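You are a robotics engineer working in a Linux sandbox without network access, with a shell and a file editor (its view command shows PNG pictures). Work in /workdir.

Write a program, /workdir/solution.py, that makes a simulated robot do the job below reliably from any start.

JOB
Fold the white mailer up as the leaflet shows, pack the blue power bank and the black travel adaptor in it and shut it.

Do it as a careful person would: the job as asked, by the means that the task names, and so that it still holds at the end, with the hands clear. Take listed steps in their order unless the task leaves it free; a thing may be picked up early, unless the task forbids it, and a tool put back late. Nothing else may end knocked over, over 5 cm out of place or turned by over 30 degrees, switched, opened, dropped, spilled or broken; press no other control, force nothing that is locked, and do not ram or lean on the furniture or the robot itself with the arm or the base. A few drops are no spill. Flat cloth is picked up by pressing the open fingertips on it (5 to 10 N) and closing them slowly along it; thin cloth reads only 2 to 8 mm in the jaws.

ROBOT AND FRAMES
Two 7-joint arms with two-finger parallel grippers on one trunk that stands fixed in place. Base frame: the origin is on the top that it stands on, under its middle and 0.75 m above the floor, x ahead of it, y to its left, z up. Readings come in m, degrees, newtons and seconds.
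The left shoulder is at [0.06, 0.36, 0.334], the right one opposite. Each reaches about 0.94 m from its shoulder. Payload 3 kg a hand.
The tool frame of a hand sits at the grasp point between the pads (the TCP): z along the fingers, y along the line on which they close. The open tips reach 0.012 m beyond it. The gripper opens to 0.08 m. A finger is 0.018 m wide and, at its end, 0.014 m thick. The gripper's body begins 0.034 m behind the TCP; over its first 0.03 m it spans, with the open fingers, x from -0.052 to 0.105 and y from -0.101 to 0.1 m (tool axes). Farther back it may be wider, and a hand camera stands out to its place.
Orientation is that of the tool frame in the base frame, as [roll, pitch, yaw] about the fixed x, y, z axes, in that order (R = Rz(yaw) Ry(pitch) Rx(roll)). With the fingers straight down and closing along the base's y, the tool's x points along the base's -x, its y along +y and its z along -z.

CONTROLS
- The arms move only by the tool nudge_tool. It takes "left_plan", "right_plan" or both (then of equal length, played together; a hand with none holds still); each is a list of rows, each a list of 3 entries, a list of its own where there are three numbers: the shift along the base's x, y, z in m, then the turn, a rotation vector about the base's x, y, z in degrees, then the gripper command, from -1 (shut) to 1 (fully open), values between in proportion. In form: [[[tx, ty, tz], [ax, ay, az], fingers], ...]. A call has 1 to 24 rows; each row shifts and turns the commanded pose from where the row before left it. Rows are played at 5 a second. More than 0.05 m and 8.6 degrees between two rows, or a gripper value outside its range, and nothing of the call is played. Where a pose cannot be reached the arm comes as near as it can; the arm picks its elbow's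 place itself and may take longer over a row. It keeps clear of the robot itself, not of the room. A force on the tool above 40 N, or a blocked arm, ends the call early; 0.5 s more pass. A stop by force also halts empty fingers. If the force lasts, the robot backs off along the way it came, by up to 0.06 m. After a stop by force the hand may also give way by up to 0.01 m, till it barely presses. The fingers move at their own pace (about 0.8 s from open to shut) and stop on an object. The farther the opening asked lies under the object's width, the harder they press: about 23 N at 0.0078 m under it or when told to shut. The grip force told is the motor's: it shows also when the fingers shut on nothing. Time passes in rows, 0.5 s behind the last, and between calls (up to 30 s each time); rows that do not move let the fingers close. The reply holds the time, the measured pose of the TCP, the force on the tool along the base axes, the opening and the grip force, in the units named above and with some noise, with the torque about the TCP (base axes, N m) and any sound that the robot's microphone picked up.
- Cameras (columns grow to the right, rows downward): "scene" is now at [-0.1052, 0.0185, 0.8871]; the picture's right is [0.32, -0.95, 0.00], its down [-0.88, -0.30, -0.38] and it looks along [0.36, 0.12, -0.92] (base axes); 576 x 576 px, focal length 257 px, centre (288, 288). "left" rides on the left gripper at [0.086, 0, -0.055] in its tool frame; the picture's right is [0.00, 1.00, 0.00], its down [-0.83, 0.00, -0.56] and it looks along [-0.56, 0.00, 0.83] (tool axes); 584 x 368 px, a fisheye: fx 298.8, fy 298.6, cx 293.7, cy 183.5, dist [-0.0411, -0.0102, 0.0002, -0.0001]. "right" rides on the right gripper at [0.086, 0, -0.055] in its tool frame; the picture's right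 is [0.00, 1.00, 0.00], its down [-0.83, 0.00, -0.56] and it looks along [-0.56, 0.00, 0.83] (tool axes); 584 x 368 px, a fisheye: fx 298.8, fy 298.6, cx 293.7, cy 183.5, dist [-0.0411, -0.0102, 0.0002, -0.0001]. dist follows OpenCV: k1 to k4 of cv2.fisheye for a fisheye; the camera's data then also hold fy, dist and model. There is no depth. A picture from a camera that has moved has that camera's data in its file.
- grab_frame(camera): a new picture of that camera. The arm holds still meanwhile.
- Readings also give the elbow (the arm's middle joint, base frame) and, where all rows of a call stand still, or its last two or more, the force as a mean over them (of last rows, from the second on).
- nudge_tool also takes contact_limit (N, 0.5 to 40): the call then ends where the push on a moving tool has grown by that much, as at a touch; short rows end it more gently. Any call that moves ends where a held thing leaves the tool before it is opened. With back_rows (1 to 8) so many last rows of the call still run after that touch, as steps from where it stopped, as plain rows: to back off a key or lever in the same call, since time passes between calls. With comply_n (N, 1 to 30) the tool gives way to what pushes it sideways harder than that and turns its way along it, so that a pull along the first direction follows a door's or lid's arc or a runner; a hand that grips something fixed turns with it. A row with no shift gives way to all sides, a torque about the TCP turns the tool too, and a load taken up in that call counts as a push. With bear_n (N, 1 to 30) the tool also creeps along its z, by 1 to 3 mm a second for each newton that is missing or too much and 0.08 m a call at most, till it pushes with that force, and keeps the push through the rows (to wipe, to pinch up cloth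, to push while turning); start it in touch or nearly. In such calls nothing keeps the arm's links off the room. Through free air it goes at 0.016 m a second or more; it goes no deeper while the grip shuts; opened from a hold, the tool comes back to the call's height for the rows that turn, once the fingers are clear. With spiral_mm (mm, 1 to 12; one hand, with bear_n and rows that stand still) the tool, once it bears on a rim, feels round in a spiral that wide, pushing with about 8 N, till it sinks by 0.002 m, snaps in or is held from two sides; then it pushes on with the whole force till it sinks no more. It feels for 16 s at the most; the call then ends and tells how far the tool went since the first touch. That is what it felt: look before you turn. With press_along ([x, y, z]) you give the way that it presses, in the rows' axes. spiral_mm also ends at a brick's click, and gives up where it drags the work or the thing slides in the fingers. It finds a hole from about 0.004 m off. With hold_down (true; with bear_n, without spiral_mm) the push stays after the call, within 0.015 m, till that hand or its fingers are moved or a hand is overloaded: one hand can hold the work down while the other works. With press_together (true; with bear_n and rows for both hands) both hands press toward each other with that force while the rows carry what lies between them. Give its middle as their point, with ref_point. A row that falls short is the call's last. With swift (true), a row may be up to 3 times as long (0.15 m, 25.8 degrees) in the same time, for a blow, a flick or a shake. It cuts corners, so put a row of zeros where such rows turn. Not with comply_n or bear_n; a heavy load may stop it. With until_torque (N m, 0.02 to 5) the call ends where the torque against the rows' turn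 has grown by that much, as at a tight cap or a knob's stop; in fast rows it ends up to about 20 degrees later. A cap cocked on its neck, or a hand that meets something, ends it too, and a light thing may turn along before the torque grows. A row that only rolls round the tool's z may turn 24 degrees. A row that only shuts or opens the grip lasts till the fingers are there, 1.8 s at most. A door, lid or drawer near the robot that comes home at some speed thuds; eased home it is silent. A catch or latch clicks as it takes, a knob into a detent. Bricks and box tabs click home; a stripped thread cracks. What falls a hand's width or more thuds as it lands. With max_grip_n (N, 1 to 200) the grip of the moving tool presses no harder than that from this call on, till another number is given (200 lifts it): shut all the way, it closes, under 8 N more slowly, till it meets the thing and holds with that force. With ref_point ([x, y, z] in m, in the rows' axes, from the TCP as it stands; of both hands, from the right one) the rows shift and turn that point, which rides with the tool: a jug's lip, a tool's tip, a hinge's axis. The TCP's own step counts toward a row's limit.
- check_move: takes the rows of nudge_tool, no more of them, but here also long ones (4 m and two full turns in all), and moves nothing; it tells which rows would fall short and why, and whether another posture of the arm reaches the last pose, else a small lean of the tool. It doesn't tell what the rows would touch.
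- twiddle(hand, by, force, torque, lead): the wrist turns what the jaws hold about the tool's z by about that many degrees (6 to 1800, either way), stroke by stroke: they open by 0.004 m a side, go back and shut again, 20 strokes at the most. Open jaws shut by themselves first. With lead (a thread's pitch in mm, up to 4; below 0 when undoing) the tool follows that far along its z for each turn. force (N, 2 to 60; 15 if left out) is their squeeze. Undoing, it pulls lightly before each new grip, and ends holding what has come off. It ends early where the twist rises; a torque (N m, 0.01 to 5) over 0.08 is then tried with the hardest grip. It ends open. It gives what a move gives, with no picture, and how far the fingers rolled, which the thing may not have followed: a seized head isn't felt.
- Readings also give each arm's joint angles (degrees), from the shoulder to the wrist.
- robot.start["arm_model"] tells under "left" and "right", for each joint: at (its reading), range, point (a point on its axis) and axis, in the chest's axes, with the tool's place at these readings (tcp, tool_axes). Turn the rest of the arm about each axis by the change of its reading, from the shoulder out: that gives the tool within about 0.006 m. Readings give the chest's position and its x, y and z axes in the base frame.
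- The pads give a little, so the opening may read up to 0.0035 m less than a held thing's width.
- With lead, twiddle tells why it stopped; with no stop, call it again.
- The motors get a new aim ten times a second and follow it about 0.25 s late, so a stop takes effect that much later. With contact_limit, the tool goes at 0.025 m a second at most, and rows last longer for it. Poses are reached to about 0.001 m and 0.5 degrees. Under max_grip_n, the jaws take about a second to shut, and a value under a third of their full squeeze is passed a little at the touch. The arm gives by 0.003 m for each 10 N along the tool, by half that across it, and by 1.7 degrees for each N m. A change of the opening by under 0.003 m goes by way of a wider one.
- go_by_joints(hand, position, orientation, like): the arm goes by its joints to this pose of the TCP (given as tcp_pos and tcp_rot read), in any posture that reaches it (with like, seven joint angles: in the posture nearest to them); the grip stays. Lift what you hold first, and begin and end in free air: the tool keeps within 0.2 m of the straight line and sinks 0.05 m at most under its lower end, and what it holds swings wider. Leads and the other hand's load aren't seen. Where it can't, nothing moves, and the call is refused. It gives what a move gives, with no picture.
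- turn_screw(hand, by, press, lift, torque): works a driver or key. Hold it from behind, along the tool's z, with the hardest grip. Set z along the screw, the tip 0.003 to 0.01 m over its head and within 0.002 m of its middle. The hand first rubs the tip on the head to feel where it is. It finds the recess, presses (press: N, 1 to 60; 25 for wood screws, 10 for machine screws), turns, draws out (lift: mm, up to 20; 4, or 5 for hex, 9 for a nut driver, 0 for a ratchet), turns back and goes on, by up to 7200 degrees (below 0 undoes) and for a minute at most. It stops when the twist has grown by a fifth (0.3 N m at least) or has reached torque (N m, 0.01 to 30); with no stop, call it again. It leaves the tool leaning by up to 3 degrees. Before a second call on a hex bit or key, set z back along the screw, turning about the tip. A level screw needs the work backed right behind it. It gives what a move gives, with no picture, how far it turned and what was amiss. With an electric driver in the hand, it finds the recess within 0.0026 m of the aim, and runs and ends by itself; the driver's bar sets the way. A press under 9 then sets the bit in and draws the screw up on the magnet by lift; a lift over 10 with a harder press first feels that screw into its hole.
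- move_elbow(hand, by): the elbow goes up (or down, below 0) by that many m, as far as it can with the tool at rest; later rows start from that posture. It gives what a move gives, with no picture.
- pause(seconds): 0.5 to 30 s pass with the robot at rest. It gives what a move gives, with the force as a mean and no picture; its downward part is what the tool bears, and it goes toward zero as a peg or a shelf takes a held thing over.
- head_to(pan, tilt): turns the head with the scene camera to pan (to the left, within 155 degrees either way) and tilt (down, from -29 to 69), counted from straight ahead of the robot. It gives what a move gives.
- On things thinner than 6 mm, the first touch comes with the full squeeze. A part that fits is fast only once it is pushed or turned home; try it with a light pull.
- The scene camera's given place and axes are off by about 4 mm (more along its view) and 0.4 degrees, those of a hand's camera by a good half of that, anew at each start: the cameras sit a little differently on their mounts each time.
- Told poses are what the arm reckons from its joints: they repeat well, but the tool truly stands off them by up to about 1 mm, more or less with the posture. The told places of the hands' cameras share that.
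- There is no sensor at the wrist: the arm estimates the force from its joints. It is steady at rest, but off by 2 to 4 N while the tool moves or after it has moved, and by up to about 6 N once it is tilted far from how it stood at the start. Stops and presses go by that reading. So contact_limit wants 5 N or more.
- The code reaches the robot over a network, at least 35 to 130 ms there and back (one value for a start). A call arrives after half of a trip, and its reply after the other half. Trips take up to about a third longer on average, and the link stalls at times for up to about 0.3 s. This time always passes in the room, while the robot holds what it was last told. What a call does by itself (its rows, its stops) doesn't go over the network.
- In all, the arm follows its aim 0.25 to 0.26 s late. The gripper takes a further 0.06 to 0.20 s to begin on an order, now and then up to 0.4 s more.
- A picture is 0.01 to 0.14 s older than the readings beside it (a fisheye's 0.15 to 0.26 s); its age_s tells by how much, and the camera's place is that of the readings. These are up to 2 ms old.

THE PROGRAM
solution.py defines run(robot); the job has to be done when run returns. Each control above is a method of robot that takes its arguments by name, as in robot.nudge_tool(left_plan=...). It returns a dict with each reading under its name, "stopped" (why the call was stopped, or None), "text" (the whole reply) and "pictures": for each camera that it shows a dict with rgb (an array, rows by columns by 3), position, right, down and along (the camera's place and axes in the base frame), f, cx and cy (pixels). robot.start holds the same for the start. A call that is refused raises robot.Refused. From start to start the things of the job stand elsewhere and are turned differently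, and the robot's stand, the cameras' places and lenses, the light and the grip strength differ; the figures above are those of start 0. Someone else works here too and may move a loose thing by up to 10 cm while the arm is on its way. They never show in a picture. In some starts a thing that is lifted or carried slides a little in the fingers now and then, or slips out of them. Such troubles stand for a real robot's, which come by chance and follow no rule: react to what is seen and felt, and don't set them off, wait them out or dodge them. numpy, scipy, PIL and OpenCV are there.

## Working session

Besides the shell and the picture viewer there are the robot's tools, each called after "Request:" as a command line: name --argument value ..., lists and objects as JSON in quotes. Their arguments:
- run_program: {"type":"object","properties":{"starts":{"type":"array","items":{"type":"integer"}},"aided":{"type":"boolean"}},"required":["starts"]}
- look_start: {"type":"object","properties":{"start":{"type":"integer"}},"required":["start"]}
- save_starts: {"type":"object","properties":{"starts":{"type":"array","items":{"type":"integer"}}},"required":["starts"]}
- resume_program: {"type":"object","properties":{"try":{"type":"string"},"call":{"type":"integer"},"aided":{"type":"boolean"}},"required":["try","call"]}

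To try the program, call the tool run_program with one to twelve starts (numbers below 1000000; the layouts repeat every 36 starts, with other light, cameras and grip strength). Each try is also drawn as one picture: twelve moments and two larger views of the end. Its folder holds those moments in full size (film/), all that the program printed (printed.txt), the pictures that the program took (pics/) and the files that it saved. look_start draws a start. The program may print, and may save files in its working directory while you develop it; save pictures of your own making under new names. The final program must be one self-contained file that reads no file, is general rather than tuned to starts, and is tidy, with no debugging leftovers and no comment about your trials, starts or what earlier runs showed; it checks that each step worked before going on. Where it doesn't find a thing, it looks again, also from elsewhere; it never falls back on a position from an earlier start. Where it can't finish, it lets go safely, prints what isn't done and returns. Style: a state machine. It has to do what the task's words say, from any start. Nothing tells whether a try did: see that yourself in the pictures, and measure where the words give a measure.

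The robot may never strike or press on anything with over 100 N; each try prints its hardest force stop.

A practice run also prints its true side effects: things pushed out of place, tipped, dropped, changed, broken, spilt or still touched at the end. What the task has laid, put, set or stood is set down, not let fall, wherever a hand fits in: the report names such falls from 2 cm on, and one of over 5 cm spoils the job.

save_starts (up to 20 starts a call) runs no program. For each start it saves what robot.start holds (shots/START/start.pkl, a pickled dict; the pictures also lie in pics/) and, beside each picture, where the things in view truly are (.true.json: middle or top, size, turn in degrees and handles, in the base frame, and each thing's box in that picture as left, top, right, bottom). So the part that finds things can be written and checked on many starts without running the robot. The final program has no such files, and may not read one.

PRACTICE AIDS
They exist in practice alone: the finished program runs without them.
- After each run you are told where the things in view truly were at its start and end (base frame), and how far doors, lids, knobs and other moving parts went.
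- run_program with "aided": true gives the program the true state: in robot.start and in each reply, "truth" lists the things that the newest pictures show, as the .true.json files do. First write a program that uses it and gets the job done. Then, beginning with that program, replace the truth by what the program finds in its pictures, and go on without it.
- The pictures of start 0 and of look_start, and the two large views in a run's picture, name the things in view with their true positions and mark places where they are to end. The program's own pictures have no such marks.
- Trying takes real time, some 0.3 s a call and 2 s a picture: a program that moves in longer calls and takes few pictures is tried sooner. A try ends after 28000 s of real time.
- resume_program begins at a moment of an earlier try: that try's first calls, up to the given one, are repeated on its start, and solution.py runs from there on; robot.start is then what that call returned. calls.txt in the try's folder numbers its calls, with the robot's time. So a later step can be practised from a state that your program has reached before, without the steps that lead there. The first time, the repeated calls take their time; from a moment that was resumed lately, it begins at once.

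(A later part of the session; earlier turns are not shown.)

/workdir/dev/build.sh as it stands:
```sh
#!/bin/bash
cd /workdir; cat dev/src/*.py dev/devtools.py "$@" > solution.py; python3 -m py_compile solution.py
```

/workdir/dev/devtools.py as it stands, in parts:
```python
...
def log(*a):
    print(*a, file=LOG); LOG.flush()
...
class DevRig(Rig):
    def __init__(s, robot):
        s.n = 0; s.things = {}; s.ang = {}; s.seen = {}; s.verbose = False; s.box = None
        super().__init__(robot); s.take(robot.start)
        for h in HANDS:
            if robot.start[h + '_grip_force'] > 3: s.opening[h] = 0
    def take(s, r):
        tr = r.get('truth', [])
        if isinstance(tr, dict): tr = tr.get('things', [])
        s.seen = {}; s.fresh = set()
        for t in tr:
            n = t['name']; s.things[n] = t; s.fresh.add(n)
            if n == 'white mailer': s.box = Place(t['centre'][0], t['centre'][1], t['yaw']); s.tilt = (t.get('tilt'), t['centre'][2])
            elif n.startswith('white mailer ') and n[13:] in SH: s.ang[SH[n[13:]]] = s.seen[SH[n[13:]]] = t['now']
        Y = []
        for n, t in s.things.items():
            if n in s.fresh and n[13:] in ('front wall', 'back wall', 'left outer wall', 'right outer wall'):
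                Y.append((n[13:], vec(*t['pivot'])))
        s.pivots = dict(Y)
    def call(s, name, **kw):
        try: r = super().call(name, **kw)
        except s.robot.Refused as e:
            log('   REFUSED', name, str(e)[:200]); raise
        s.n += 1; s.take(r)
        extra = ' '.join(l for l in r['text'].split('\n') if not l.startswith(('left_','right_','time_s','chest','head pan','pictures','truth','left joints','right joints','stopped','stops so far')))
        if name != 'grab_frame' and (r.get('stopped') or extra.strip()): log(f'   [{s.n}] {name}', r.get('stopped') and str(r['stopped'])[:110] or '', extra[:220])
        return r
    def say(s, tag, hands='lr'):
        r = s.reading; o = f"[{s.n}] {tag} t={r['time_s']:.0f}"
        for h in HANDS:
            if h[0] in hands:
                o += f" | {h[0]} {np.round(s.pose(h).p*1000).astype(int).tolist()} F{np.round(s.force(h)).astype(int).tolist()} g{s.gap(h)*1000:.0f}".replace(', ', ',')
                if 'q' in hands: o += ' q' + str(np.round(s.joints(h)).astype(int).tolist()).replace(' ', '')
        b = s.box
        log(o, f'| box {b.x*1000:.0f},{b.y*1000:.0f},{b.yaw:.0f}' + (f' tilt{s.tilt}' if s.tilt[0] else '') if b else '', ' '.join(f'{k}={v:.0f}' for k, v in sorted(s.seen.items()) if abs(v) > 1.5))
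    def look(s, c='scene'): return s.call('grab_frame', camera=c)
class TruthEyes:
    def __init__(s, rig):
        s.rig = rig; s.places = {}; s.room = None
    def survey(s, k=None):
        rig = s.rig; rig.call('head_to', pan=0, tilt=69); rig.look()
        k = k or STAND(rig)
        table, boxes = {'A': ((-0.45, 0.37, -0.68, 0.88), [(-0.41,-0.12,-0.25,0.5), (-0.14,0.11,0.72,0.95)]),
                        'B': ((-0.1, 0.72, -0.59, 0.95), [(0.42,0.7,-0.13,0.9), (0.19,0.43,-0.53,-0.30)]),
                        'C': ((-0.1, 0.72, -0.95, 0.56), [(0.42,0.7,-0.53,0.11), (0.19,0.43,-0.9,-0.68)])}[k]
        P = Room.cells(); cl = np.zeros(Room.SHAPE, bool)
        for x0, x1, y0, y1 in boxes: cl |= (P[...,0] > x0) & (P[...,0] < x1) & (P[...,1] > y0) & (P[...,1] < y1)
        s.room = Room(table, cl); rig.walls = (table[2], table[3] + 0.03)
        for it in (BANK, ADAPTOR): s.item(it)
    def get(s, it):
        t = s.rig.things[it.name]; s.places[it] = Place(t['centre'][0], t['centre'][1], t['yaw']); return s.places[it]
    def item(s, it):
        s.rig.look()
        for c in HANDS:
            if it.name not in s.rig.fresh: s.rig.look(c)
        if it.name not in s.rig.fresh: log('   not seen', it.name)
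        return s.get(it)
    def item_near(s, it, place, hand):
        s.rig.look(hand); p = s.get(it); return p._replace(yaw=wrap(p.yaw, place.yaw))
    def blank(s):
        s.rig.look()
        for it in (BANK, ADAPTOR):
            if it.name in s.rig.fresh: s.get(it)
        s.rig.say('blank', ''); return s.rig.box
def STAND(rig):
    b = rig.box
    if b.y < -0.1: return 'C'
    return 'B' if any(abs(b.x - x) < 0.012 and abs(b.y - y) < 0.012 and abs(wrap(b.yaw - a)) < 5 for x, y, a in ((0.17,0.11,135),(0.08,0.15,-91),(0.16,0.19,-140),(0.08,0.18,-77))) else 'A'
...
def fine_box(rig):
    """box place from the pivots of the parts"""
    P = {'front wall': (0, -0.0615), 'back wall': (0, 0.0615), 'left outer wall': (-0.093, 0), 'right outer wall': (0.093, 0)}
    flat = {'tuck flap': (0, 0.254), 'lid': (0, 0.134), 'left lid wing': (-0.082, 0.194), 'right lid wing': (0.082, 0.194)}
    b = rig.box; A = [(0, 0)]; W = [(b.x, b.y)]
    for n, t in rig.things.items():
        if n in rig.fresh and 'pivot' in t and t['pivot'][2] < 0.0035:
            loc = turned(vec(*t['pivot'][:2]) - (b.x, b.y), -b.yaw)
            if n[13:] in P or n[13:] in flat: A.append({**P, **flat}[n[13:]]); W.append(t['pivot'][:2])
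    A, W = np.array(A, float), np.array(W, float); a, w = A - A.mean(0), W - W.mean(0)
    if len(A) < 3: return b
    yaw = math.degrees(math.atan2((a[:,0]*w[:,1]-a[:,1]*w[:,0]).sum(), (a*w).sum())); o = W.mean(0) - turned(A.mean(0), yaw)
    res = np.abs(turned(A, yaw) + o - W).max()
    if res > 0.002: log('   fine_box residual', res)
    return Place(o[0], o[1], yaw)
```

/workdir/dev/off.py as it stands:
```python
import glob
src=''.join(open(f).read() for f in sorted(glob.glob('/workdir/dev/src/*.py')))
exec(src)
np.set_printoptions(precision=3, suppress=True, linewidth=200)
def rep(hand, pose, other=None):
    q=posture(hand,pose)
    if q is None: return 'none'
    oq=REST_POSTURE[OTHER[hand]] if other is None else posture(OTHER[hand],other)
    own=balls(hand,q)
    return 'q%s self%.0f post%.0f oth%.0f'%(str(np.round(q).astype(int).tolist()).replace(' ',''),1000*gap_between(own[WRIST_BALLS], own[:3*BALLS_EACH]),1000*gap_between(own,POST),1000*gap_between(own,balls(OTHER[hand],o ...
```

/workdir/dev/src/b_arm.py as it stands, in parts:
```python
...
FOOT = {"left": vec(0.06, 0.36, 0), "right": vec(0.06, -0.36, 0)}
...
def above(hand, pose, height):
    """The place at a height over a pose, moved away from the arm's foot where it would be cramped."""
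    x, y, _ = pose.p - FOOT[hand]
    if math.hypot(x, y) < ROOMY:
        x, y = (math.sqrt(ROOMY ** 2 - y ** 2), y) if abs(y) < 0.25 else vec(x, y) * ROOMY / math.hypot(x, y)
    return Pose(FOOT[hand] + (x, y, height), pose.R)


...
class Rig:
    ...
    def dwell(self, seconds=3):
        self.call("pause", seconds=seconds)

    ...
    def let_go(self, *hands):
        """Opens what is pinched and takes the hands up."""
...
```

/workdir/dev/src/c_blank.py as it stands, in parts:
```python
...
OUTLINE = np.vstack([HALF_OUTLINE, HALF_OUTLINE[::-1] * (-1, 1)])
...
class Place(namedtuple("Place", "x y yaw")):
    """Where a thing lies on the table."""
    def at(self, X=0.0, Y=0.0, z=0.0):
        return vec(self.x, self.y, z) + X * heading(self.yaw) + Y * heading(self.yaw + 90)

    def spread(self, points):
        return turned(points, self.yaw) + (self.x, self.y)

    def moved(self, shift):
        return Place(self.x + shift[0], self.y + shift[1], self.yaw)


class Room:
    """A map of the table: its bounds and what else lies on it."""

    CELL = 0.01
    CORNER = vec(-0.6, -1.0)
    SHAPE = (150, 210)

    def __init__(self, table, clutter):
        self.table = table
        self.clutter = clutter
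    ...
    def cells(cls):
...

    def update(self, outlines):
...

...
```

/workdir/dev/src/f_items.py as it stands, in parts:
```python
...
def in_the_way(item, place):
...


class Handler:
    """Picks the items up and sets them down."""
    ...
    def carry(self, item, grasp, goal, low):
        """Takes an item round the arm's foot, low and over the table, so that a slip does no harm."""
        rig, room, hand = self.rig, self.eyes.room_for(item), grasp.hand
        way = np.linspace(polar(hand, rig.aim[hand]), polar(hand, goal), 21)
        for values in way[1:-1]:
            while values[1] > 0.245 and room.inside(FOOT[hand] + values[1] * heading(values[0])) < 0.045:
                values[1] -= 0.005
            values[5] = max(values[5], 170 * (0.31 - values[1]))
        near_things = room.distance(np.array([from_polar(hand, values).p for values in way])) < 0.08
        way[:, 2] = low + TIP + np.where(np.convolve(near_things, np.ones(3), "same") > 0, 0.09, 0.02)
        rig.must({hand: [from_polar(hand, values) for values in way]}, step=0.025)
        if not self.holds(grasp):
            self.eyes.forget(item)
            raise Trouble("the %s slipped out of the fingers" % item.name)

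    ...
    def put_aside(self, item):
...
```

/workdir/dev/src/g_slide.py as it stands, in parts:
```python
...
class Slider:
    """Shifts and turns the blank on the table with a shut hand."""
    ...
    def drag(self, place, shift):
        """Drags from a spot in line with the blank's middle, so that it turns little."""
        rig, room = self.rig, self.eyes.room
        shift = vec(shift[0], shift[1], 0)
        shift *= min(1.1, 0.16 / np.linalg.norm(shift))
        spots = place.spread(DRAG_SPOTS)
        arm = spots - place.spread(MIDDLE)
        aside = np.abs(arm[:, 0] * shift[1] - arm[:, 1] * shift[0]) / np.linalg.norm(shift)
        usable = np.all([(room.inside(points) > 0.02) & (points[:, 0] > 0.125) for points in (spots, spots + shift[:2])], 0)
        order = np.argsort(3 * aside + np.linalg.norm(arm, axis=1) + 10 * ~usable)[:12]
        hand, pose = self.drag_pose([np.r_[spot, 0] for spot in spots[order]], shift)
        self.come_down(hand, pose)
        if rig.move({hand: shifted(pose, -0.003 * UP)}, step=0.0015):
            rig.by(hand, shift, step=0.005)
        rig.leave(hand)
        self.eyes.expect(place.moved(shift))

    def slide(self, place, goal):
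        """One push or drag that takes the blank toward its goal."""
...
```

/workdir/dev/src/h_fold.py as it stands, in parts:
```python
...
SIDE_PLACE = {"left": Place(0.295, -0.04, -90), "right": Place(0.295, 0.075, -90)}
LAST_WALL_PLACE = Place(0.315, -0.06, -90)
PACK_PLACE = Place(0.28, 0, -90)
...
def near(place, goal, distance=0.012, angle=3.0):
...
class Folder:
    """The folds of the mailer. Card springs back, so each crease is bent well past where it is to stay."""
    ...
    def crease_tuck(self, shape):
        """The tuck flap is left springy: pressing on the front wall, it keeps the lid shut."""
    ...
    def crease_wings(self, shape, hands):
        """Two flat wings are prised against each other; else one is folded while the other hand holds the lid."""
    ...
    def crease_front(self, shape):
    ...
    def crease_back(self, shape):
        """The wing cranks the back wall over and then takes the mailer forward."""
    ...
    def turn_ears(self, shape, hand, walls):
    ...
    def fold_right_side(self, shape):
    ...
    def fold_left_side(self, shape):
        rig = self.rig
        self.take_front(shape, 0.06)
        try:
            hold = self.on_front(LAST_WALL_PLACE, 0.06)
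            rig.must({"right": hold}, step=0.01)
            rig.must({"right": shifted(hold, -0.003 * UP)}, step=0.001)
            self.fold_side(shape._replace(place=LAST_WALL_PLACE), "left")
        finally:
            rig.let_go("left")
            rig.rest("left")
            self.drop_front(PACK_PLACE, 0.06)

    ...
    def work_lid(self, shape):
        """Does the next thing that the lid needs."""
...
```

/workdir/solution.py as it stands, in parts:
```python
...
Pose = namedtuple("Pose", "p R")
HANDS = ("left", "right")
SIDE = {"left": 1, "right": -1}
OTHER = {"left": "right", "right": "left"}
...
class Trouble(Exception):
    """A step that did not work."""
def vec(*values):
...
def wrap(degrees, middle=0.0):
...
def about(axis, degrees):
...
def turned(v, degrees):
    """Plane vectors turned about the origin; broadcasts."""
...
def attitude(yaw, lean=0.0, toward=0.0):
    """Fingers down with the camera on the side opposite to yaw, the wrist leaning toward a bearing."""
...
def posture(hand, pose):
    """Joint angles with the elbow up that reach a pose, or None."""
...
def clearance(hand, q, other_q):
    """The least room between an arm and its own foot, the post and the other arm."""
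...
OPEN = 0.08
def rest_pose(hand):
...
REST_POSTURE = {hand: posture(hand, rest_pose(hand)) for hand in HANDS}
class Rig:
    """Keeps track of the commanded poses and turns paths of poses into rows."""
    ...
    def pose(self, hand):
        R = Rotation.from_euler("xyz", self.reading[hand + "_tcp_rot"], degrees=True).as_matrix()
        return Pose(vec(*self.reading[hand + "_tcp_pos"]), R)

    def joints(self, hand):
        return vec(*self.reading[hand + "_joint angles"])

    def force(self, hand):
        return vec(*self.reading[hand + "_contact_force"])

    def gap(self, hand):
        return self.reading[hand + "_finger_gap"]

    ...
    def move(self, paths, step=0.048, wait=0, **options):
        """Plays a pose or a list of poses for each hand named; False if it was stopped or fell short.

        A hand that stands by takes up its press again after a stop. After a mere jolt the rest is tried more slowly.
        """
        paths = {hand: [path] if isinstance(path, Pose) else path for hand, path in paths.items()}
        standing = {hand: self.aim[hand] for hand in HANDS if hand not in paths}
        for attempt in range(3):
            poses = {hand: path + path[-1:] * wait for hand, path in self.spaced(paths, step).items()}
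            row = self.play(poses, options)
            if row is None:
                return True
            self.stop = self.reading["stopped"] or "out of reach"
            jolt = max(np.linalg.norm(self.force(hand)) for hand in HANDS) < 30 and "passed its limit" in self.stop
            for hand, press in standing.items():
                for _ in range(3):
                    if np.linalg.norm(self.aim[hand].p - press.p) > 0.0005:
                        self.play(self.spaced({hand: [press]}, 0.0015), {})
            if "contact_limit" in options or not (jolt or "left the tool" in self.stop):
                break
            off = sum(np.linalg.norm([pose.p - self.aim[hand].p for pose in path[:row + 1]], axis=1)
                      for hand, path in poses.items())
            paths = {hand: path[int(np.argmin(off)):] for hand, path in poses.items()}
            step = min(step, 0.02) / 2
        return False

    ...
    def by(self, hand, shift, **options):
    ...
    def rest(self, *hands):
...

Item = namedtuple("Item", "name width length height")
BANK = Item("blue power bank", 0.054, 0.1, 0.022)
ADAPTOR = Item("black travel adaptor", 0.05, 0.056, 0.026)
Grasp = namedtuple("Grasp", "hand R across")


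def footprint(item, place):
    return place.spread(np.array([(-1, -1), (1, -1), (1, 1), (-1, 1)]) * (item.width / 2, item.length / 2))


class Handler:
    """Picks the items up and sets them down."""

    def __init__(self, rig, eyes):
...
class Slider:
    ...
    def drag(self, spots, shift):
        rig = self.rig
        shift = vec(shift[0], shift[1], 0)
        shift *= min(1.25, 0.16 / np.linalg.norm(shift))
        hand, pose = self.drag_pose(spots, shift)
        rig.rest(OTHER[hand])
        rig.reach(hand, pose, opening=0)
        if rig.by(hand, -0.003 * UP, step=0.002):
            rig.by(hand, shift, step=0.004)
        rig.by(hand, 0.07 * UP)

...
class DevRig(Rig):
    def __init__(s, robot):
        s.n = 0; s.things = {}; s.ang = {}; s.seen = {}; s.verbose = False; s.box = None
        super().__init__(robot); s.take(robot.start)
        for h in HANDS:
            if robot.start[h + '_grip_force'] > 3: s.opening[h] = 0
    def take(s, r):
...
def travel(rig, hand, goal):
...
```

```bash
cd /workdir/dev/src; python3 - <<'E'
s=open('g_slide.py').read()
s=s.replace("min(1.1, 0.16","min(1.25, 0.16").replace("rig.by(hand, shift, step=0.005)","rig.by(hand, shift, step=0.004)")
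s=s.replace("self.eyes.expect(place.moved(shift))","self.eyes.expect(place.moved(0.85 * shift))")
open('g_slide.py','w').write(s)
s=open('f_items.py').read()
s=s.replace("rig, room, hand = self.rig, self.eyes.room_for(item), grasp.hand\n        way","rig, room, hand = self.rig, self.eyes.room_for(item, only_tall=True), grasp.hand\n        way")
s=s.replace("for values in way])) < 0.08","for values in way])) < 0.11")
open('f_items.py','w').write(s)
s=open('c_blank.py').read()
s=s.replace('''class Room:
''','''Item = namedtuple("Item", "name width length height")
BANK = Item("blue power bank", 0.054, 0.1, 0.022)
ADAPTOR = Item("black travel adaptor", 0.05, 0.056, 0.026)
ITEMS = (BANK, ADAPTOR)
Shape = namedtuple("Shape", "place angles")


def footprint(item, place):
    return place.spread(np.array([(-1, -1), (1, -1), (1, 1), (-1, 1)]) * (item.width / 2, item.length / 2))


class Room:
''')
open('c_blank.py','w').write(s)
E
cat > e_eyes.py <<'E'


# ---------------------------------------------------------------------------- looking

FOLDED_OUTLINE = np.array([(-0.095, -0.065), (0.095, -0.065), (0.095, 0.19), (-0.095, 0.19)])


def lookout(hand, x, y, z, yaw):
    """A pose for a hand's camera, given for the left hand and mirrored for the right."""
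    return above(hand, Pose(vec(x, y * SIDE[hand], 0), attitude(yaw * SIDE[hand])), z)


class Eyes:
    """Takes the pictures and remembers where the things are."""

    def __init__(self, rig):
        self.rig = rig
        self.room = None
        self.shape = None
        self.places = {}
        self.views = []
        self.looked = None

    def shoot(self, *cameras):
        self.rig.dwell(0.5)
        return [self.view(camera, self.rig.call("grab_frame", camera=camera)["pictures"][camera]) for camera in cameras]

    def look_from(self, x, y, z, yaw, middle=0.0):
        self.rig.opening.update(left=OPEN, right=OPEN)
        self.rig.move({hand: self.rig.aim[hand] for hand in HANDS})
        self.rig.spread({hand: lookout(hand, x, y + middle * SIDE[hand], z, yaw) for hand in HANDS})
        return self.shoot("scene", *HANDS)

    def survey(self):
        """Maps the table and finds the three things."""
        rig = self.rig
        views = [self.view(camera, picture) for camera, picture in rig.robot.start["pictures"].items()
                 if rig.reading is rig.robot.start]
        rig.call("head_to", pan=0, tilt=69)
        views += self.look_from(0.42, 0.45, 0.33, 110) + self.look_from(0.36, 0.2, 0.33, -90)
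        self.read_room(views)
        rig.walls = (self.room.table[2] - 0.05, self.room.table[3] + 0.05)

    def room_for(self, mover, only_tall=False):
        """The map with all that is in the way of an item or, for None, of the mailer."""
        outlines = [footprint(item, place) for item, place in self.places.items() if item != mover]
        if mover and self.shape.angles["front"] > 45:
            outlines.append(self.shape.place.spread(FOLDED_OUTLINE))
        elif mover and not only_tall:
            outlines.append(self.shape.place.spread(OUTLINE))
        self.room.update(outlines)
        return self.room

    # ------------------------------------------------------------------------ the items

    def forget(self, item):
        self.places.pop(item, None)

    def item(self, item):
        """Where an item lies; it is searched for if that is not known."""
        for where in ((0.42, 0.36, 0.3, 0), (0.42, 0.45, 0.33, 110), (0.33, 0.15, 0.33, -90), (0.42, 0.2, 0.33, -150),
                      (0.4, 0.4, 0.38, 60)):
            if item not in self.places:
                self.read_item(item, self.look_from(*where))
        if item not in self.places:
            raise Trouble("the %s is not to be seen" % item.name)
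        return self.places[item]

    def item_near(self, item, place, hand):
        """Where a hand's camera sees an item, turned as little as may be against the place given."""
        self.forget(item)
        self.read_item(item, self.shoot(hand))
        if item not in self.places:
            raise Trouble("the %s is not where it was" % item.name)
        return self.places[item]._replace(yaw=wrap(2 * (self.places[item].yaw - place.yaw)) / 2 + place.yaw)

    def packed(self):
        """The items that the last look shows inside the mailer, with their X in it."""
        return self.read_packed(self.views)

    # ------------------------------------------------------------------------ the mailer

    def expect(self, place):
        self.shape = self.shape._replace(place=place)

    def blank(self):
        """The flat blank's place, wherever it lies."""
        self.rig.rest(*HANDS)
        self.read_blank(self.shoot("scene"))
        return self.shape.place

    def calibrate(self):
        """Finds how the cameras sit on their mounts, from pictures of the flat blank from all sides."""
        views = self.look_from(0.31, 0.15, 0.29, -90)
        for hand in HANDS:
            self.rig.rest(OTHER[hand])
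            for where in ((0.25, 0.03, 0.27, -180), (0.2, 0.03, 0.27, -10)):
                self.rig.travel(hand, lookout(hand, *where))
                views += self.shoot(hand)
        self.read_mounts(views)

    def look(self):
        """The mailer's place and the angles of its creases."""
        if self.looked is not self.rig.reading:
            self.views = self.look_from(0.31, 0.15, 0.29, -90, float(np.clip(self.shape.place.y, -0.1, 0.1)))
            self.read_shape(self.views)
            self.looked = self.rig.reading
        return self.shape

    def glance(self, hand):
        """The mailer's shape as it is seen in the midst of the work."""
        self.read_shape(self.shoot("scene", hand))
        return self.shape

    def confirm(self, hand):
        if not self.still_there(self.shoot(hand)):
            raise Trouble("the mailer lies elsewhere now")
E
cat > i_job.py <<'E'


# ---------------------------------------------------------------------------- the job

class Job:
    """A state machine. A state looks first: it works and stays till its goal is seen, and then names the next."""

    # State: what it brings about, and how often it may be entered.
    STATES = {
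        "survey": ("finding the things", 3),
        "clear": ("making room", 9),
        "lay_out": ("laying the blank out", 36),
        "tuck": ("creasing the tuck flap", 6),
        "wings": ("folding the lid's wings", 10),
        "back": ("folding the back wall", 5),
        "front": ("folding the front wall", 7),
        "left_ears": ("turning the left ears in", 7),
        "right_ears": ("turning the right ears in", 7),
        "right_side": ("locking the right side", 7),
        "left_side": ("locking the left side", 6),
        "pack": ("packing the power bank and the adaptor", 14),
        "lid": ("shutting the lid", 10),
    }

    def __init__(self, rig, eyes):
        self.rig, self.eyes = rig, eyes
        self.handler, self.slider, self.folder = Handler(rig, eyes), Slider(rig, eyes), Folder(rig, eyes)

    def run(self, state="survey"):
        visits = dict.fromkeys(self.STATES, 0)
        while state != "done" and visits[state] < self.STATES[state][1]:
            visits[state] += 1
            try:
                state = getattr(self, state)() or state
            except (Trouble, self.rig.robot.Refused) as trouble:
                print("While %s: %s." % (self.STATES[state][0], trouble))
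                self.rig.let_go(*HANDS)
        try:
            self.rig.rest(*HANDS)
        except Trouble as trouble:
            print("While drawing back: %s." % trouble)
        left = list(self.STATES)[list(self.STATES).index(state):] if state != "done" else []
        print("Not done: %s." % ", ".join(self.STATES[name][0] for name in left) if left else "Done.")

    def survey(self):
        self.eyes.survey()
        return "clear"

    def clear(self):
        for item in ITEMS:
            if in_the_way(item, self.eyes.item(item)):
                return self.handler.put_aside(item)
        return "lay_out"

    def lay_out(self):
        place = self.eyes.blank()
        if any(in_the_way(item, self.eyes.item(item)) for item in ITEMS):
            return "clear"
        if abs(place.x - FLAT_PLACE.x) > 0.01 or not near(place, FLAT_PLACE, 0.02, 3.4):
            return self.slider.slide(place, FLAT_PLACE)
        self.eyes.calibrate()
        return "tuck"

    def tuck(self):
        shape = self.eyes.look()
        if shape.angles["tuck"] > 40:
            return "wings"
        if not near(shape.place, FLAT_PLACE, 0.03, 7):
            return "lay_out"
        return self.folder.crease_tuck(shape)

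    def wings(self):
        shape = self.eyes.look()
        hands = [hand for hand in HANDS if shape.angles[hand + " wing"] < 82]
        if not hands:
            return "back"
        if near(shape.place, WING_PLACE, 0.022, 8):
            return self.folder.crease_wings(shape, hands)
        if shape.angles["right wing"] > 75:
            return self.folder.carry(shape, WING_PLACE)
        if abs(wrap(shape.place.yaw - WING_PLACE.yaw)) < 6:
            return self.slider.drag(shape.place, WING_PLACE.at() - shape.place.at())
        return self.slider.slide(shape.place, WING_PLACE)

    def back(self):
        shape = self.eyes.look()
        if shape.angles["back"] > 60:
            return "front"
        return self.folder.crease_back(shape)

    def front(self):
        shape = self.eyes.look()
        if shape.angles["front"] > 70:
            return "left_ears"
        if not near(shape.place, SIDE_PLACE["left"], 0.02, 4):
            return self.folder.carry(shape, SIDE_PLACE["left"])
        return self.folder.crease_front(shape)

    def ears(self, hand, following):
        shape = self.eyes.look()
        walls = [wall for wall in ("front", "back") if shape.angles["%s %s ear" % (hand, wall)] < 76]
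        if not walls:
            return following
        if not near(shape.place, SIDE_PLACE[hand], 0.02, 4):
            return self.folder.carry(shape, SIDE_PLACE[hand])
        return self.folder.turn_ears(shape, hand, walls)

    def left_ears(self):
        return self.ears("left", "right_ears")

    def right_ears(self):
        return self.ears("right", "right_side")

    @staticmethod
    def locked(shape, hand):
        return shape.angles[hand + " outer"] > 80 and shape.angles[hand + " top"] + shape.angles[hand + " inner"] > 165

    def right_side(self):
        shape = self.eyes.look()
        if self.locked(shape, "right"):
            return "left_side"
        if not near(shape.place, SIDE_PLACE["right"], 0.02, 4):
            return self.folder.carry(shape, SIDE_PLACE["right"])
        return self.folder.fold_right_side(shape)

    def left_side(self):
        shape = self.eyes.look()
        if self.locked(shape, "left"):
            return "pack"
        return self.folder.fold_left_side(shape)

    def pack(self):
        shape = self.eyes.look()
        inside = self.eyes.packed()
        if len(inside) == len(ITEMS):
            return "lid"
        if not near(shape.place, PACK_PLACE, 0.02, 6):
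            return self.folder.carry(shape, PACK_PLACE)
        item = next(item for item in ITEMS if item not in inside)
        side = -np.sign(sum(inside.values()) + 1e-6)
        return self.handler.pack(item, shape.place, side * (0.026 if item == BANK else 0.03))

    def lid(self):
        shape = self.eyes.look()
        if shape.angles["back"] + shape.angles["lid"] > 175:
            return "done"
        if shape.angles["lid"] < 0 and not near(shape.place, PACK_PLACE, 0.025, 10):
            return self.folder.carry(shape, PACK_PLACE)
        return self.folder.work_lid(shape)


def run(robot):
    rig = Rig(robot)
    Job(rig, Eyes(rig)).run()
E
cd ..; python3 - <<'E'
s=open('devtools.py').read()
i=s.index('class TruthEyes'); j=s.index('def STAND')
new='''LONG={'F':'front','B':'back','L':'lid','T':'tuck','lfe':'left front ear','rfe':'right front ear','lbe':'left back ear','rbe':'right back ear','lo':'left outer','lt':'left top','li':'left inner','ro':'right outer','rt':'right top','ri':'right inner','lw':'left wing','rw':'right wing'}
import pickle
RECORDS=[]
def record(kind, rig, views, **more):
    RECORDS.append(dict(kind=kind, n=rig.n, t=rig.reading['time_s'], state=getattr(rig,'state',None), views=[v if isinstance(v, dict) else v.note for v in views], box=rig.box and tuple(fine_box(rig)), ang=dict(rig.ang), things={k:v for k,v in rig.things.items() if k in (BANK.name, ADAPTOR.name)}, fresh=set(rig.pool), **more))
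    pickle.dump(RECORDS, open('records.pkl','wb'))
def note(rig, camera, picture):
    return dict(camera=camera, sum=int(np.asarray(picture['rgb'], np.int64).sum()), joints={h: rig.joints(h).tolist() for h in HANDS}, poses={h: (rig.pose(h).p.tolist(), rig.pose(h).R.tolist()) for h in HANDS}, gaps={h: rig.gap(h) for h in HANDS})
class TruthEyes(Eyes):
    def view(s, camera, picture): return note(s.rig, camera, picture)
    def shoot(s, *c):
        s.rig.pool = set(); return super().shoot(*c)
    def truth_shape(s):
        rig = s.rig; s.shape = Shape(Place(*map(float, fine_box(rig))), {v: rig.ang.get(k, 0.0) for k, v in LONG.items()})
    def read_room(s, views):
        rig = s.rig; k = STAND(rig); record('room', rig, views)
        table, boxes = {'A': ((-0.45, 0.37, -0.68, 0.88), [(-0.41,-0.12,-0.25,0.5), (-0.14,0.11,0.72,0.95)]),
                        'B': ((-0.1, 0.72, -0.59, 0.95), [(0.42,0.7,-0.13,0.9), (0.19,0.43,-0.53,-0.30)]),
                        'C': ((-0.1, 0.72, -0.95, 0.56), [(0.42,0.7,-0.53,0.11), (0.19,0.43,-0.9,-0.68)])}[k]
        P = Room.cells(); cl = np.zeros(Room.SHAPE, bool)
        for x0, x1, y0, y1 in boxes: cl |= (P[...,0] > x0) & (P[...,0] < x1) & (P[...,1] > y0) & (P[...,1] < y1)
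        s.room = Room(table, cl); s.truth_shape()
        for it in ITEMS: s.get(it)
    def get(s, it):
        if it.name in s.rig.things:
            t = s.rig.things[it.name]; s.places[it] = Place(t['centre'][0], t['centre'][1], t['yaw'])
    def read_item(s, it, views):
        record('item', s.rig, views, item=it.name)
        if it.name in s.rig.pool: s.get(it)
        log('  item', it.name[:5], it.name in s.rig.pool and s.rig.things[it.name])
    def read_packed(s, views):
        out = {}
        for it in ITEMS:
            t = s.rig.things.get(it.name); b = s.shape.place
            X, Y = turned(vec(*t['centre'][:2]) - (b.x, b.y), -b.yaw)
            if abs(X) < 0.08 and abs(Y) < 0.06: out[it] = X; log('  packed', it.name[:5], '%.3f %.3f' % (X, Y), t['centre'][2], t['yaw'], t['tilt'])
        return out
    def read_blank(s, views):
        record('blank', s.rig, views); s.truth_shape(); s.rig.say('blank', '')
        for it in ITEMS: s.get(it)
    def read_mounts(s, views): record('mounts', s.rig, views)
    def read_shape(s, views):
        record('shape', s.rig, views, expected=tuple(s.shape.place)); s.truth_shape(); s.rig.seen = dict(s.rig.ang); s.rig.say('SHAPE', '')
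    def still_there(s, views):
        record('confirm', s.rig, views, expected=tuple(s.shape.place)); b = s.rig.box
        return near(b, s.shape.place, 0.006, 3)
class DevJob(Job):
    def __init__(s, rig, eyes):
        super().__init__(rig, eyes)
        for name in s.STATES: setattr(s, name, s.wrapped(name, getattr(s, name)))
        for obj, names in ((s.handler, 'draw_out pick carry set_down pack'), (s.slider, 'push drag'), (s.folder, 'prise bend take_wing drop_wing take_front drop_front turn_ear gather_ears lift_side roll_side raise_lid tuck_lid press_lid')):
            for name in names.split(): setattr(obj, name, s.traced(name, getattr(obj, name)))
    def wrapped(s, name, f):
        def g():
            s.rig.state = name; log('== %s [%d] t=%.0f' % (name, s.rig.n, s.rig.reading['time_s']))
            try: return f()
            except Trouble as e:
                import traceback
                s.rig.say('TROUBLE %s @%s' % (e, '>'.join('%s:%d' % (x.name, x.lineno) for x in traceback.extract_tb(e.__traceback__)[1:] if x.name != 'g')), 'lrq'); raise
        return g
    def traced(s, name, f):
        def g(*a, **k):
            r = f(*a, **k); s.rig.say('  ' + name, ''); return r
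        return g
'''
s=s[:i]+new+s[j:]
s=s.replace("s.n = 0; s.things","s.pool = set(); s.n = 0; s.things").replace("s.fresh.add(n)","s.fresh.add(n); s.pool.add(n)")
s=s.replace("if n in rig.fresh and 'pivot' in t","if n in rig.pool and 'pivot' in t")
open('devtools.py','w').write(s)
E
cat > full_truth.py <<'E'
def experiment(robot):
    rig = DevRig(robot); DevJob(rig, TruthEyes(rig)).run(); rig.look(); rig.say('end')
E
cd ..; dev/build.sh dev/full_truth.py; python3 -m pyflakes solution.py 2>&1 | head; python3 - <<'E'
exec(open('/workdir/dev/off.py').read())
for hand in HANDS:
    for w in ((0.42,0.45,0.33,110),(0.36,0.2,0.33,-90),(0.31,0.15,0.29,-90),(0.31,0.25,0.29,-90),(0.31,0.05,0.29,-90),(0.25, 0.03, 0.27, -180), (0.2, 0.03, 0.27, -10),(0.42, 0.36, 0.3, 0),(0.42, 0.2, 0.33, -150),(0.4, 0.4, 0.38, 60)):
        p=lookout(hand,*w); print(hand,w,p.p,rep(hand,p,lookout(OTHER[hand],*w) if w[1]>0.1 else None))
E
```

```text
python3.13: No module named pyflakes
left (0.42, 0.45, 0.33, 110) [0.42 0.45 0.33] q[-14,-31,0,150,0,62,96] self209 post211 oth448
left (0.36, 0.2, 0.33, -90) [0.36 0.2  0.33] q[28,-38,0,154,0,64,-62] self187 post223 oth292
left (0.31, 0.15, 0.29, -90) [0.315 0.15  0.29 ] q[40,-37,0,160,0,57,-50] self168 post219 oth208
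left (0.31, 0.25, 0.29, -90) [0.371 0.25  0.29 ] q[19,-37,0,160,0,57,-71] self167 post221 oth371
left (0.31, 0.05, 0.29, -90) [0.31 0.05 0.29] q[51,-23,0,149,0,54,-39] self215 post186 oth270
left (0.25, 0.03, 0.27, -180) [0.25 0.03 0.27] q[60,-25,0,154,0,51,-120] self196 post134 oth216
left (0.2, 0.03, 0.27, -10) [0.2  0.03 0.27] q[67,-29,0,157,0,52,57] self180 post98 oth183
left (0.42, 0.36, 0.3, 0) [0.42 0.36 0.3 ] q[0,-32,0,154,0,57,0] self191 post224 oth460
left (0.42, 0.2, 0.33, -150) [0.42 0.2  0.33] q[24,-27,0,146,0,61,-126] self227 post222 oth202
left (0.4, 0.4, 0.38, 60) [0.4  0.4  0.38] q[-7,-39,0,148,0,71,53] self211 post208 oth459
right (0.42, 0.45, 0.33, 110) [ 0.42 -0.45  0.33] q[-14,-31,0,150,0,62,96] self209 post211 oth448
right (0.36, 0.2, 0.33, -90) [ 0.36 -0.2   0.33] q[28,-38,0,154,0,64,-62] self187 post223 oth292
right (0.31, 0.15, 0.29, -90) [ 0.315 -0.15   0.29 ] q[40,-37,0,160,0,57,-50] self168 post228 oth208
right (0.31, 0.25, 0.29, -90) [ 0.371 -0.25   0.29 ] q[19,-37,0,160,0,57,-71] self167 post221 oth371
right (0.31, 0.05, 0.29, -90) [ 0.31 -0.05  0.29] q[51,-23,0,149,0,54,-39] self215 post222 oth235
right (0.25, 0.03, 0.27, -180) [ 0.25 -0.03  0.27] q[60,-25,0,154,0,51,-120] self196 post212 oth196
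right (0.2, 0.03, 0.27, -10) [ 0.2  -0.03  0.27] q[67,-29,0,157,0,52,57] self180 post112 oth183
right (0.42, 0.36, 0.3, 0) [ 0.42 -0.36  0.3 ] q[0,-32,0,154,0,57,0] self191 post224 oth460
right (0.42, 0.2, 0.33, -150) [ 0.42 -0.2   0.33] q[24,-27,0,146,0,61,-126] self227 post222 oth202
right (0.4, 0.4, 0.38, 60) [ 0.4  -0.4   0.38] q[-7,-39,0,148,0,71,53] self211 post208 oth459
```

```bash
cd /workdir/dev; cat > mock.py <<'E'
import os, pickle, sys
os.makedirs('/workdir/tmp/mock', exist_ok=True); os.chdir('/workdir/tmp/mock')
exec(open('/workdir/solution.py').read())
class Mock:
    class Refused(Exception): pass
    def __init__(s):
        s.P = {h: rest_pose(h) for h in HANDS}; s.g = {h: 0.08 for h in HANDS}; s.t = 0; s.hold = 0.003; s.worst = {}; s.start = s.reply(); s.start['pictures'] = {}; s.tag = ''
    def reply(s, stopped=None):
        r = dict(time_s=s.t, stopped=stopped, text='', pictures={})
        for h in HANDS:
            q = posture(h, s.P[h])
            if q is None: print('   UNREACHABLE', s.tag, h, s.P[h].p); q = REST_POSTURE[h]
            r[h + '_tcp_pos'] = s.P[h].p.tolist(); r[h + '_tcp_rot'] = Rotation.from_matrix(s.P[h].R).as_euler('xyz', degrees=True).tolist()
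            r[h + '_joint angles'] = q.tolist(); r[h + '_contact_force'] = [0, 0, 0]; r[h + '_finger_gap'] = s.g[h]; r[h + '_grip_force'] = 0
        if hasattr(s, 'tag'):
            for h in HANDS:
                c = clearance(h, vec(*r[h + '_joint angles']), vec(*r[OTHER[h] + '_joint angles'])); s.worst[s.tag] = min(s.worst.get(s.tag, 1), round(c, 3))
        return r
    def nudge_tool(s, left_plan=None, right_plan=None, **o):
        for h, plan in (('left', left_plan), ('right', right_plan)):
            for sh, tu, f in plan or []:
                assert np.linalg.norm(sh) <= 0.05 and np.linalg.norm(tu) <= 8.6 and len(plan) <= 24
                s.P[h] = Pose(s.P[h].p + sh, about(np.array(tu), 1) @ s.P[h].R); s.g[h] = max((f + 1) * 0.04, s.hold)
        s.t += 0.2 * len(left_plan or right_plan) + 0.6
        return s.reply('stopped in row 1' if o.get('contact_limit') == 5 else None)
    def go_by_joints(s, hand, position, orientation, like):
        s.P[hand] = Pose(vec(*position), Rotation.from_euler('xyz', orientation, degrees=True).as_matrix()); s.t += 2.3; return s.reply()
    def pause(s, seconds): s.t += seconds; return s.reply()
    def head_to(s, **k): return s.reply()
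class E:
    def __init__(s, rig):
        s.rig = rig; s.real = Eyes(rig); s.real.shoot = lambda *a: []
        s.room = Room((-0.45, 0.37, -0.68, 0.88), np.zeros(Room.SHAPE, bool))
    def confirm(s, h): pass
    def expect(s, p): s.p = p
    def glance(s, h): return Shape(s.p, {h + ' outer': 22})
    def room_for(s, *a, **k): return s.room
    def item(s, it): return s.at
    def item_near(s, it, p, h): return p
    def forget(s, it): pass
m = Mock(); rig = Rig(m); e = E(rig); F = Folder(rig, e); H = Handler(rig, e); S = Slider(rig, e); rig.walls = (-0.73, 0.93)
A = {v: 0.0 for v in LONG.values()}
def go(tag, f, *a):
    t = m.t; m.tag = tag
    try: f(*a)
    except Trouble as x: print('   trouble', tag, x)
    m.tag = tag + '/look'; e.real.look_from(0.31, 0.15, 0.29, -90); print(tag, 't=%.0f' % (m.t - t), m.worst[tag], m.worst[tag + '/look'])
go('push', S.slide, Place(0.23, 0.23, 122), FLAT_PLACE); go('drag', S.drag, Place(0.1, 0.33, -90), vec(0, -0.2))
go('tuck', F.crease_tuck, Shape(FLAT_PLACE, A)); go('drag2', S.drag, FLAT_PLACE, WING_PLACE.at() - FLAT_PLACE.at())
go('wings', F.crease_wings, Shape(WING_PLACE, A), ['left', 'right'])
for h in HANDS: go('wing' + h, F.crease_wings, Shape(WING_PLACE, {**A, h + ' wing': 70}), [h])
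go('back', F.crease_back, Shape(WING_PLACE, A)); A.update(back=68, lid=-75)
go('carryw', F.carry, Shape(SIDE_PLACE['left'], A), SIDE_PLACE['left'])
go('front', F.crease_front, Shape(SIDE_PLACE['left'], A)); A.update(front=79)
for h in HANDS: go('ears' + h, F.turn_ears, Shape(SIDE_PLACE[h], A), h, ['front', 'back'])
go('carry', F.carry, Shape(SIDE_PLACE['left'], A), SIDE_PLACE['right'])
go('rside', F.fold_right_side, Shape(SIDE_PLACE['right'], A)); go('lside', F.fold_left_side, Shape(SIDE_PLACE['right'], A))
for a in (-79, -3, 75): go('lid%d' % a, F.work_lid, Shape(PACK_PLACE, {**A, 'back': 87, 'lid': a}))
m.hold = 0.053
for at in (Place(0.15, -0.18, -51), Place(0.18, 0.55, 74), Place(0.03, 0.7, 41), Place(0.28, -0.6, 10), Place(0.08, -0.15, -96)):
    e.at = at; go('aside%s' % (at,), H.put_aside, BANK); go('pack%s' % (at,), H.pack, BANK, PACK_PLACE, -0.026)
E
python3 mock.py
```

```text
push t=18 0.145 0.148
   trouble drag no hand reaches the mailerTraceback (most recent call last):
  File "/workdir/dev/mock.py", line 48, in <module>
    go('push', S.slide, Place(0.23, 0.23, 122), FLAT_PLACE); go('drag', S.drag, Place(0.1, 0.33, -90), vec(0, -0.2))
                                                             ~~^^^^^^^^^^^^^^^^^^^^^^^^^^^^^^^^^^^^^^^^^^^^^^^^^^^^^
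  File "/workdir/dev/mock.py", line 47, in go
    m.tag = tag + '/look'; e.real.look_from(0.31, 0.15, 0.29, -90); print(tag, 't=%.0f' % (m.t - t), m.worst[tag], m.worst[tag + '/look'])
                                                                                                     ~~~~~~~^^^^^
KeyError: 'drag'
```

```bash
cd /workdir/dev; python3 - <<'E'
s=open('src/g_slide.py').read()
s=s.replace('''        usable = np.all([(room.inside(points) > 0.02) & (points[:, 0] > 0.125) for points in (spots, spots + shift[:2])], 0)
        order = np.argsort(3 * aside + np.linalg.norm(arm, axis=1) + 10 * ~usable)[:12]
''','''        usable = np.all([(room.inside(points) > 0.02) & (points[:, 0] > 0.125)
                         & (np.linalg.norm(points - FOOT[hand][:2], axis=1) > 0.24)
                         for points in (spots, spots + shift[:2]) for hand in HANDS], 0)
        order = np.argsort(3 * aside + np.linalg.norm(arm, axis=1) + 10 * ~usable)[:16]
''')
open('src/g_slide.py','w').write(s)
E
sed -i 's/m.worst\[tag\], /m.worst.get(tag), /' mock.py; cd ..; dev/build.sh dev/full_truth.py; time python3 dev/mock.py
```

```text
push t=18 0.145 0.148
drag t=25 0.119 0.168
tuck t=42 0.009 0.059
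drag2 t=20 0.047 0.168
wings t=37 0.021 0.148
wingleft t=30 0.04 0.092
wingright t=30 0.04 0.114
back t=49 0.0 0.168
carryw t=17 0.168 0.168
front t=44 0.001 0.022
   UNREACHABLE earsleft left [0.3327 0.0033 0.0619]
   UNREACHABLE earsleft left [0.3327 0.0033 0.0619]
earsleft t=56 0.077 0.125
   UNREACHABLE earsright right [0.3327 0.0317 0.0619]
   UNREACHABLE earsright right [0.3327 0.0317 0.0619]
earsright t=56 0.057 0.104
carry t=20 0.064 0.133
rside t=106 0.012 0.018
lside t=110 -0.018 0.123
lid-79 t=23 0.143 0.143
lid-3 t=38 0.066 0.131
lid75 t=19 0.073 0.138
asidePlace(x=0.15, y=-0.18, yaw=-51) t=33 0.036 0.168
packPlace(x=0.15, y=-0.18, yaw=-51) t=31 0.036 0.15
asidePlace(x=0.18, y=0.55, yaw=74) t=27 0.096 0.168
packPlace(x=0.18, y=0.55, yaw=74) t=27 0.096 0.168
asidePlace(x=0.03, y=0.7, yaw=41) t=26 0.168 0.168
packPlace(x=0.03, y=0.7, yaw=41) t=26 0.168 0.168
asidePlace(x=0.28, y=-0.6, yaw=10) t=26 0.149 0.168
packPlace(x=0.28, y=-0.6, yaw=10) t=26 0.149 0.168
asidePlace(x=0.08, y=-0.15, yaw=-96) t=34 0.004 0.168
packPlace(x=0.08, y=-0.15, yaw=-96) t=34 0.004 0.168
real	0m4.371s
user	0m4.541s
sys	0m0.032s
```

```bash
cd /workdir/dev; sed -i 's/LAST_WALL_PLACE = Place(0.315, -0.06, -90)/LAST_WALL_PLACE = Place(0.322, -0.056, -90)/; s/self.take_front(shape, 0.06)/self.take_front(shape, 0.07)/; s/self.on_front(LAST_WALL_PLACE, 0.06)/self.on_front(LAST_WALL_PLACE, 0.07)/; s/self.drop_front(PACK_PLACE, 0.06)/self.drop_front(PACK_PLACE, 0.07)/' src/h_fold.py; sed -n '/^def ear(/,/^def [a-df-z]/p;/^def come/,/^def /p' steps2.py steps3.py | cut -c1-240; grep -h "ear\|deep" ../runs/058_start9/log.txt | head -20 | cut -c1-220
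```

```text
def come(rig, hand, pose, opening, over, out=roomy):
    """by joints to a place above, then down to `over` above the pose"""
    rig.opening[hand] = opening
    travel(rig, hand, out(hand, pose, 0.2))
    rig.must({hand: [out(hand, pose, min(0.2, pose.p[2] + over + 0.02)), shifted(pose, over * UP)]}, step=0.025)
def leave(rig, hand, over, out=roomy):
def ear(rig, box, hand, sy, top=153):
    sx = -SIDE[hand]; rad, z = (0.049, 0.050) if sy > 0 else (0.042, 0.050)
    def fork(e, height=z, dY=0):
        u = heading(box.yaw) * sx * math.cos(math.radians(e)) - heading(box.yaw + 90) * sy * math.sin(math.radians(e))
        lean = (sy > 0) * np.interp(e, (50, 120), (0, 16))
        return tip_over(box.at(sx * 0.090, sy * (0.0615 + dY)) + rad * u, height - 0.009 * math.sin(math.radians(lean)), attitude(bearing(-u), lean, bearing(u)))
    come(rig, hand, fork(0, z, 0.012), 0.05, 0.035); rig.say('over', hand[0] + 'q')
    rig.must({hand: fork(0, z + 0.002, 0.012)}, step=0.02)
    rig.opening[hand] = 0.012
    rig.must({hand: fork(0)}, step=0.003); rig.grip(hand, 0, max_grip_n=12); rig.say('pinched', hand[0] + 'q')
    rig.must({hand: [fork(e) for e in np.linspace(0, 90, 12)]}); rig.say('90', hand[0] + 'q')
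    ok = rig.move({hand: [fork(e) for e in np.linspace(90, top, 9)]}, wait=1); rig.say('top', hand[0] + 'q')
    rig.call('pause', seconds=4)
    rig.must({hand: [fork(e) for e in np.linspace(top, 88, 9)]}); rig.say('back', hand[0])
    rig.grip(hand, 0.02, max_grip_n=200); leave(rig, hand, 0.04); rig.say('free', '')
def ears(rig, hand, X):
    other = OTHER[hand]; rig.look(); box = fine_box(rig); log(box); sx = -SIDE[hand]
    pose = tip_over(box.at(-sx * X, 0.04), CARD, attitude(box.yaw + 90 - 90 * sx))
    come(rig, other, pose, 0, 0.004, forward); rig.must({other: shifted(pose, -0.005 * UP)}, step=0.002); rig.say('hold', other[0] + 'q')
    for sy in (-1, 1): ear(rig, box, hand, sy)
    leave(rig, other, 0.01, forward)
    home(rig, hand); home(rig, other)
def carry(rig, hand, goal):
```

```bash
cd /workdir; dev/build.sh dev/full_truth.py; python3 dev/mock.py 2>&1 | grep -i "side\b\|lside"
```

```text
rside t=106 0.012 0.018
lside t=111 -0.008 0.126
```

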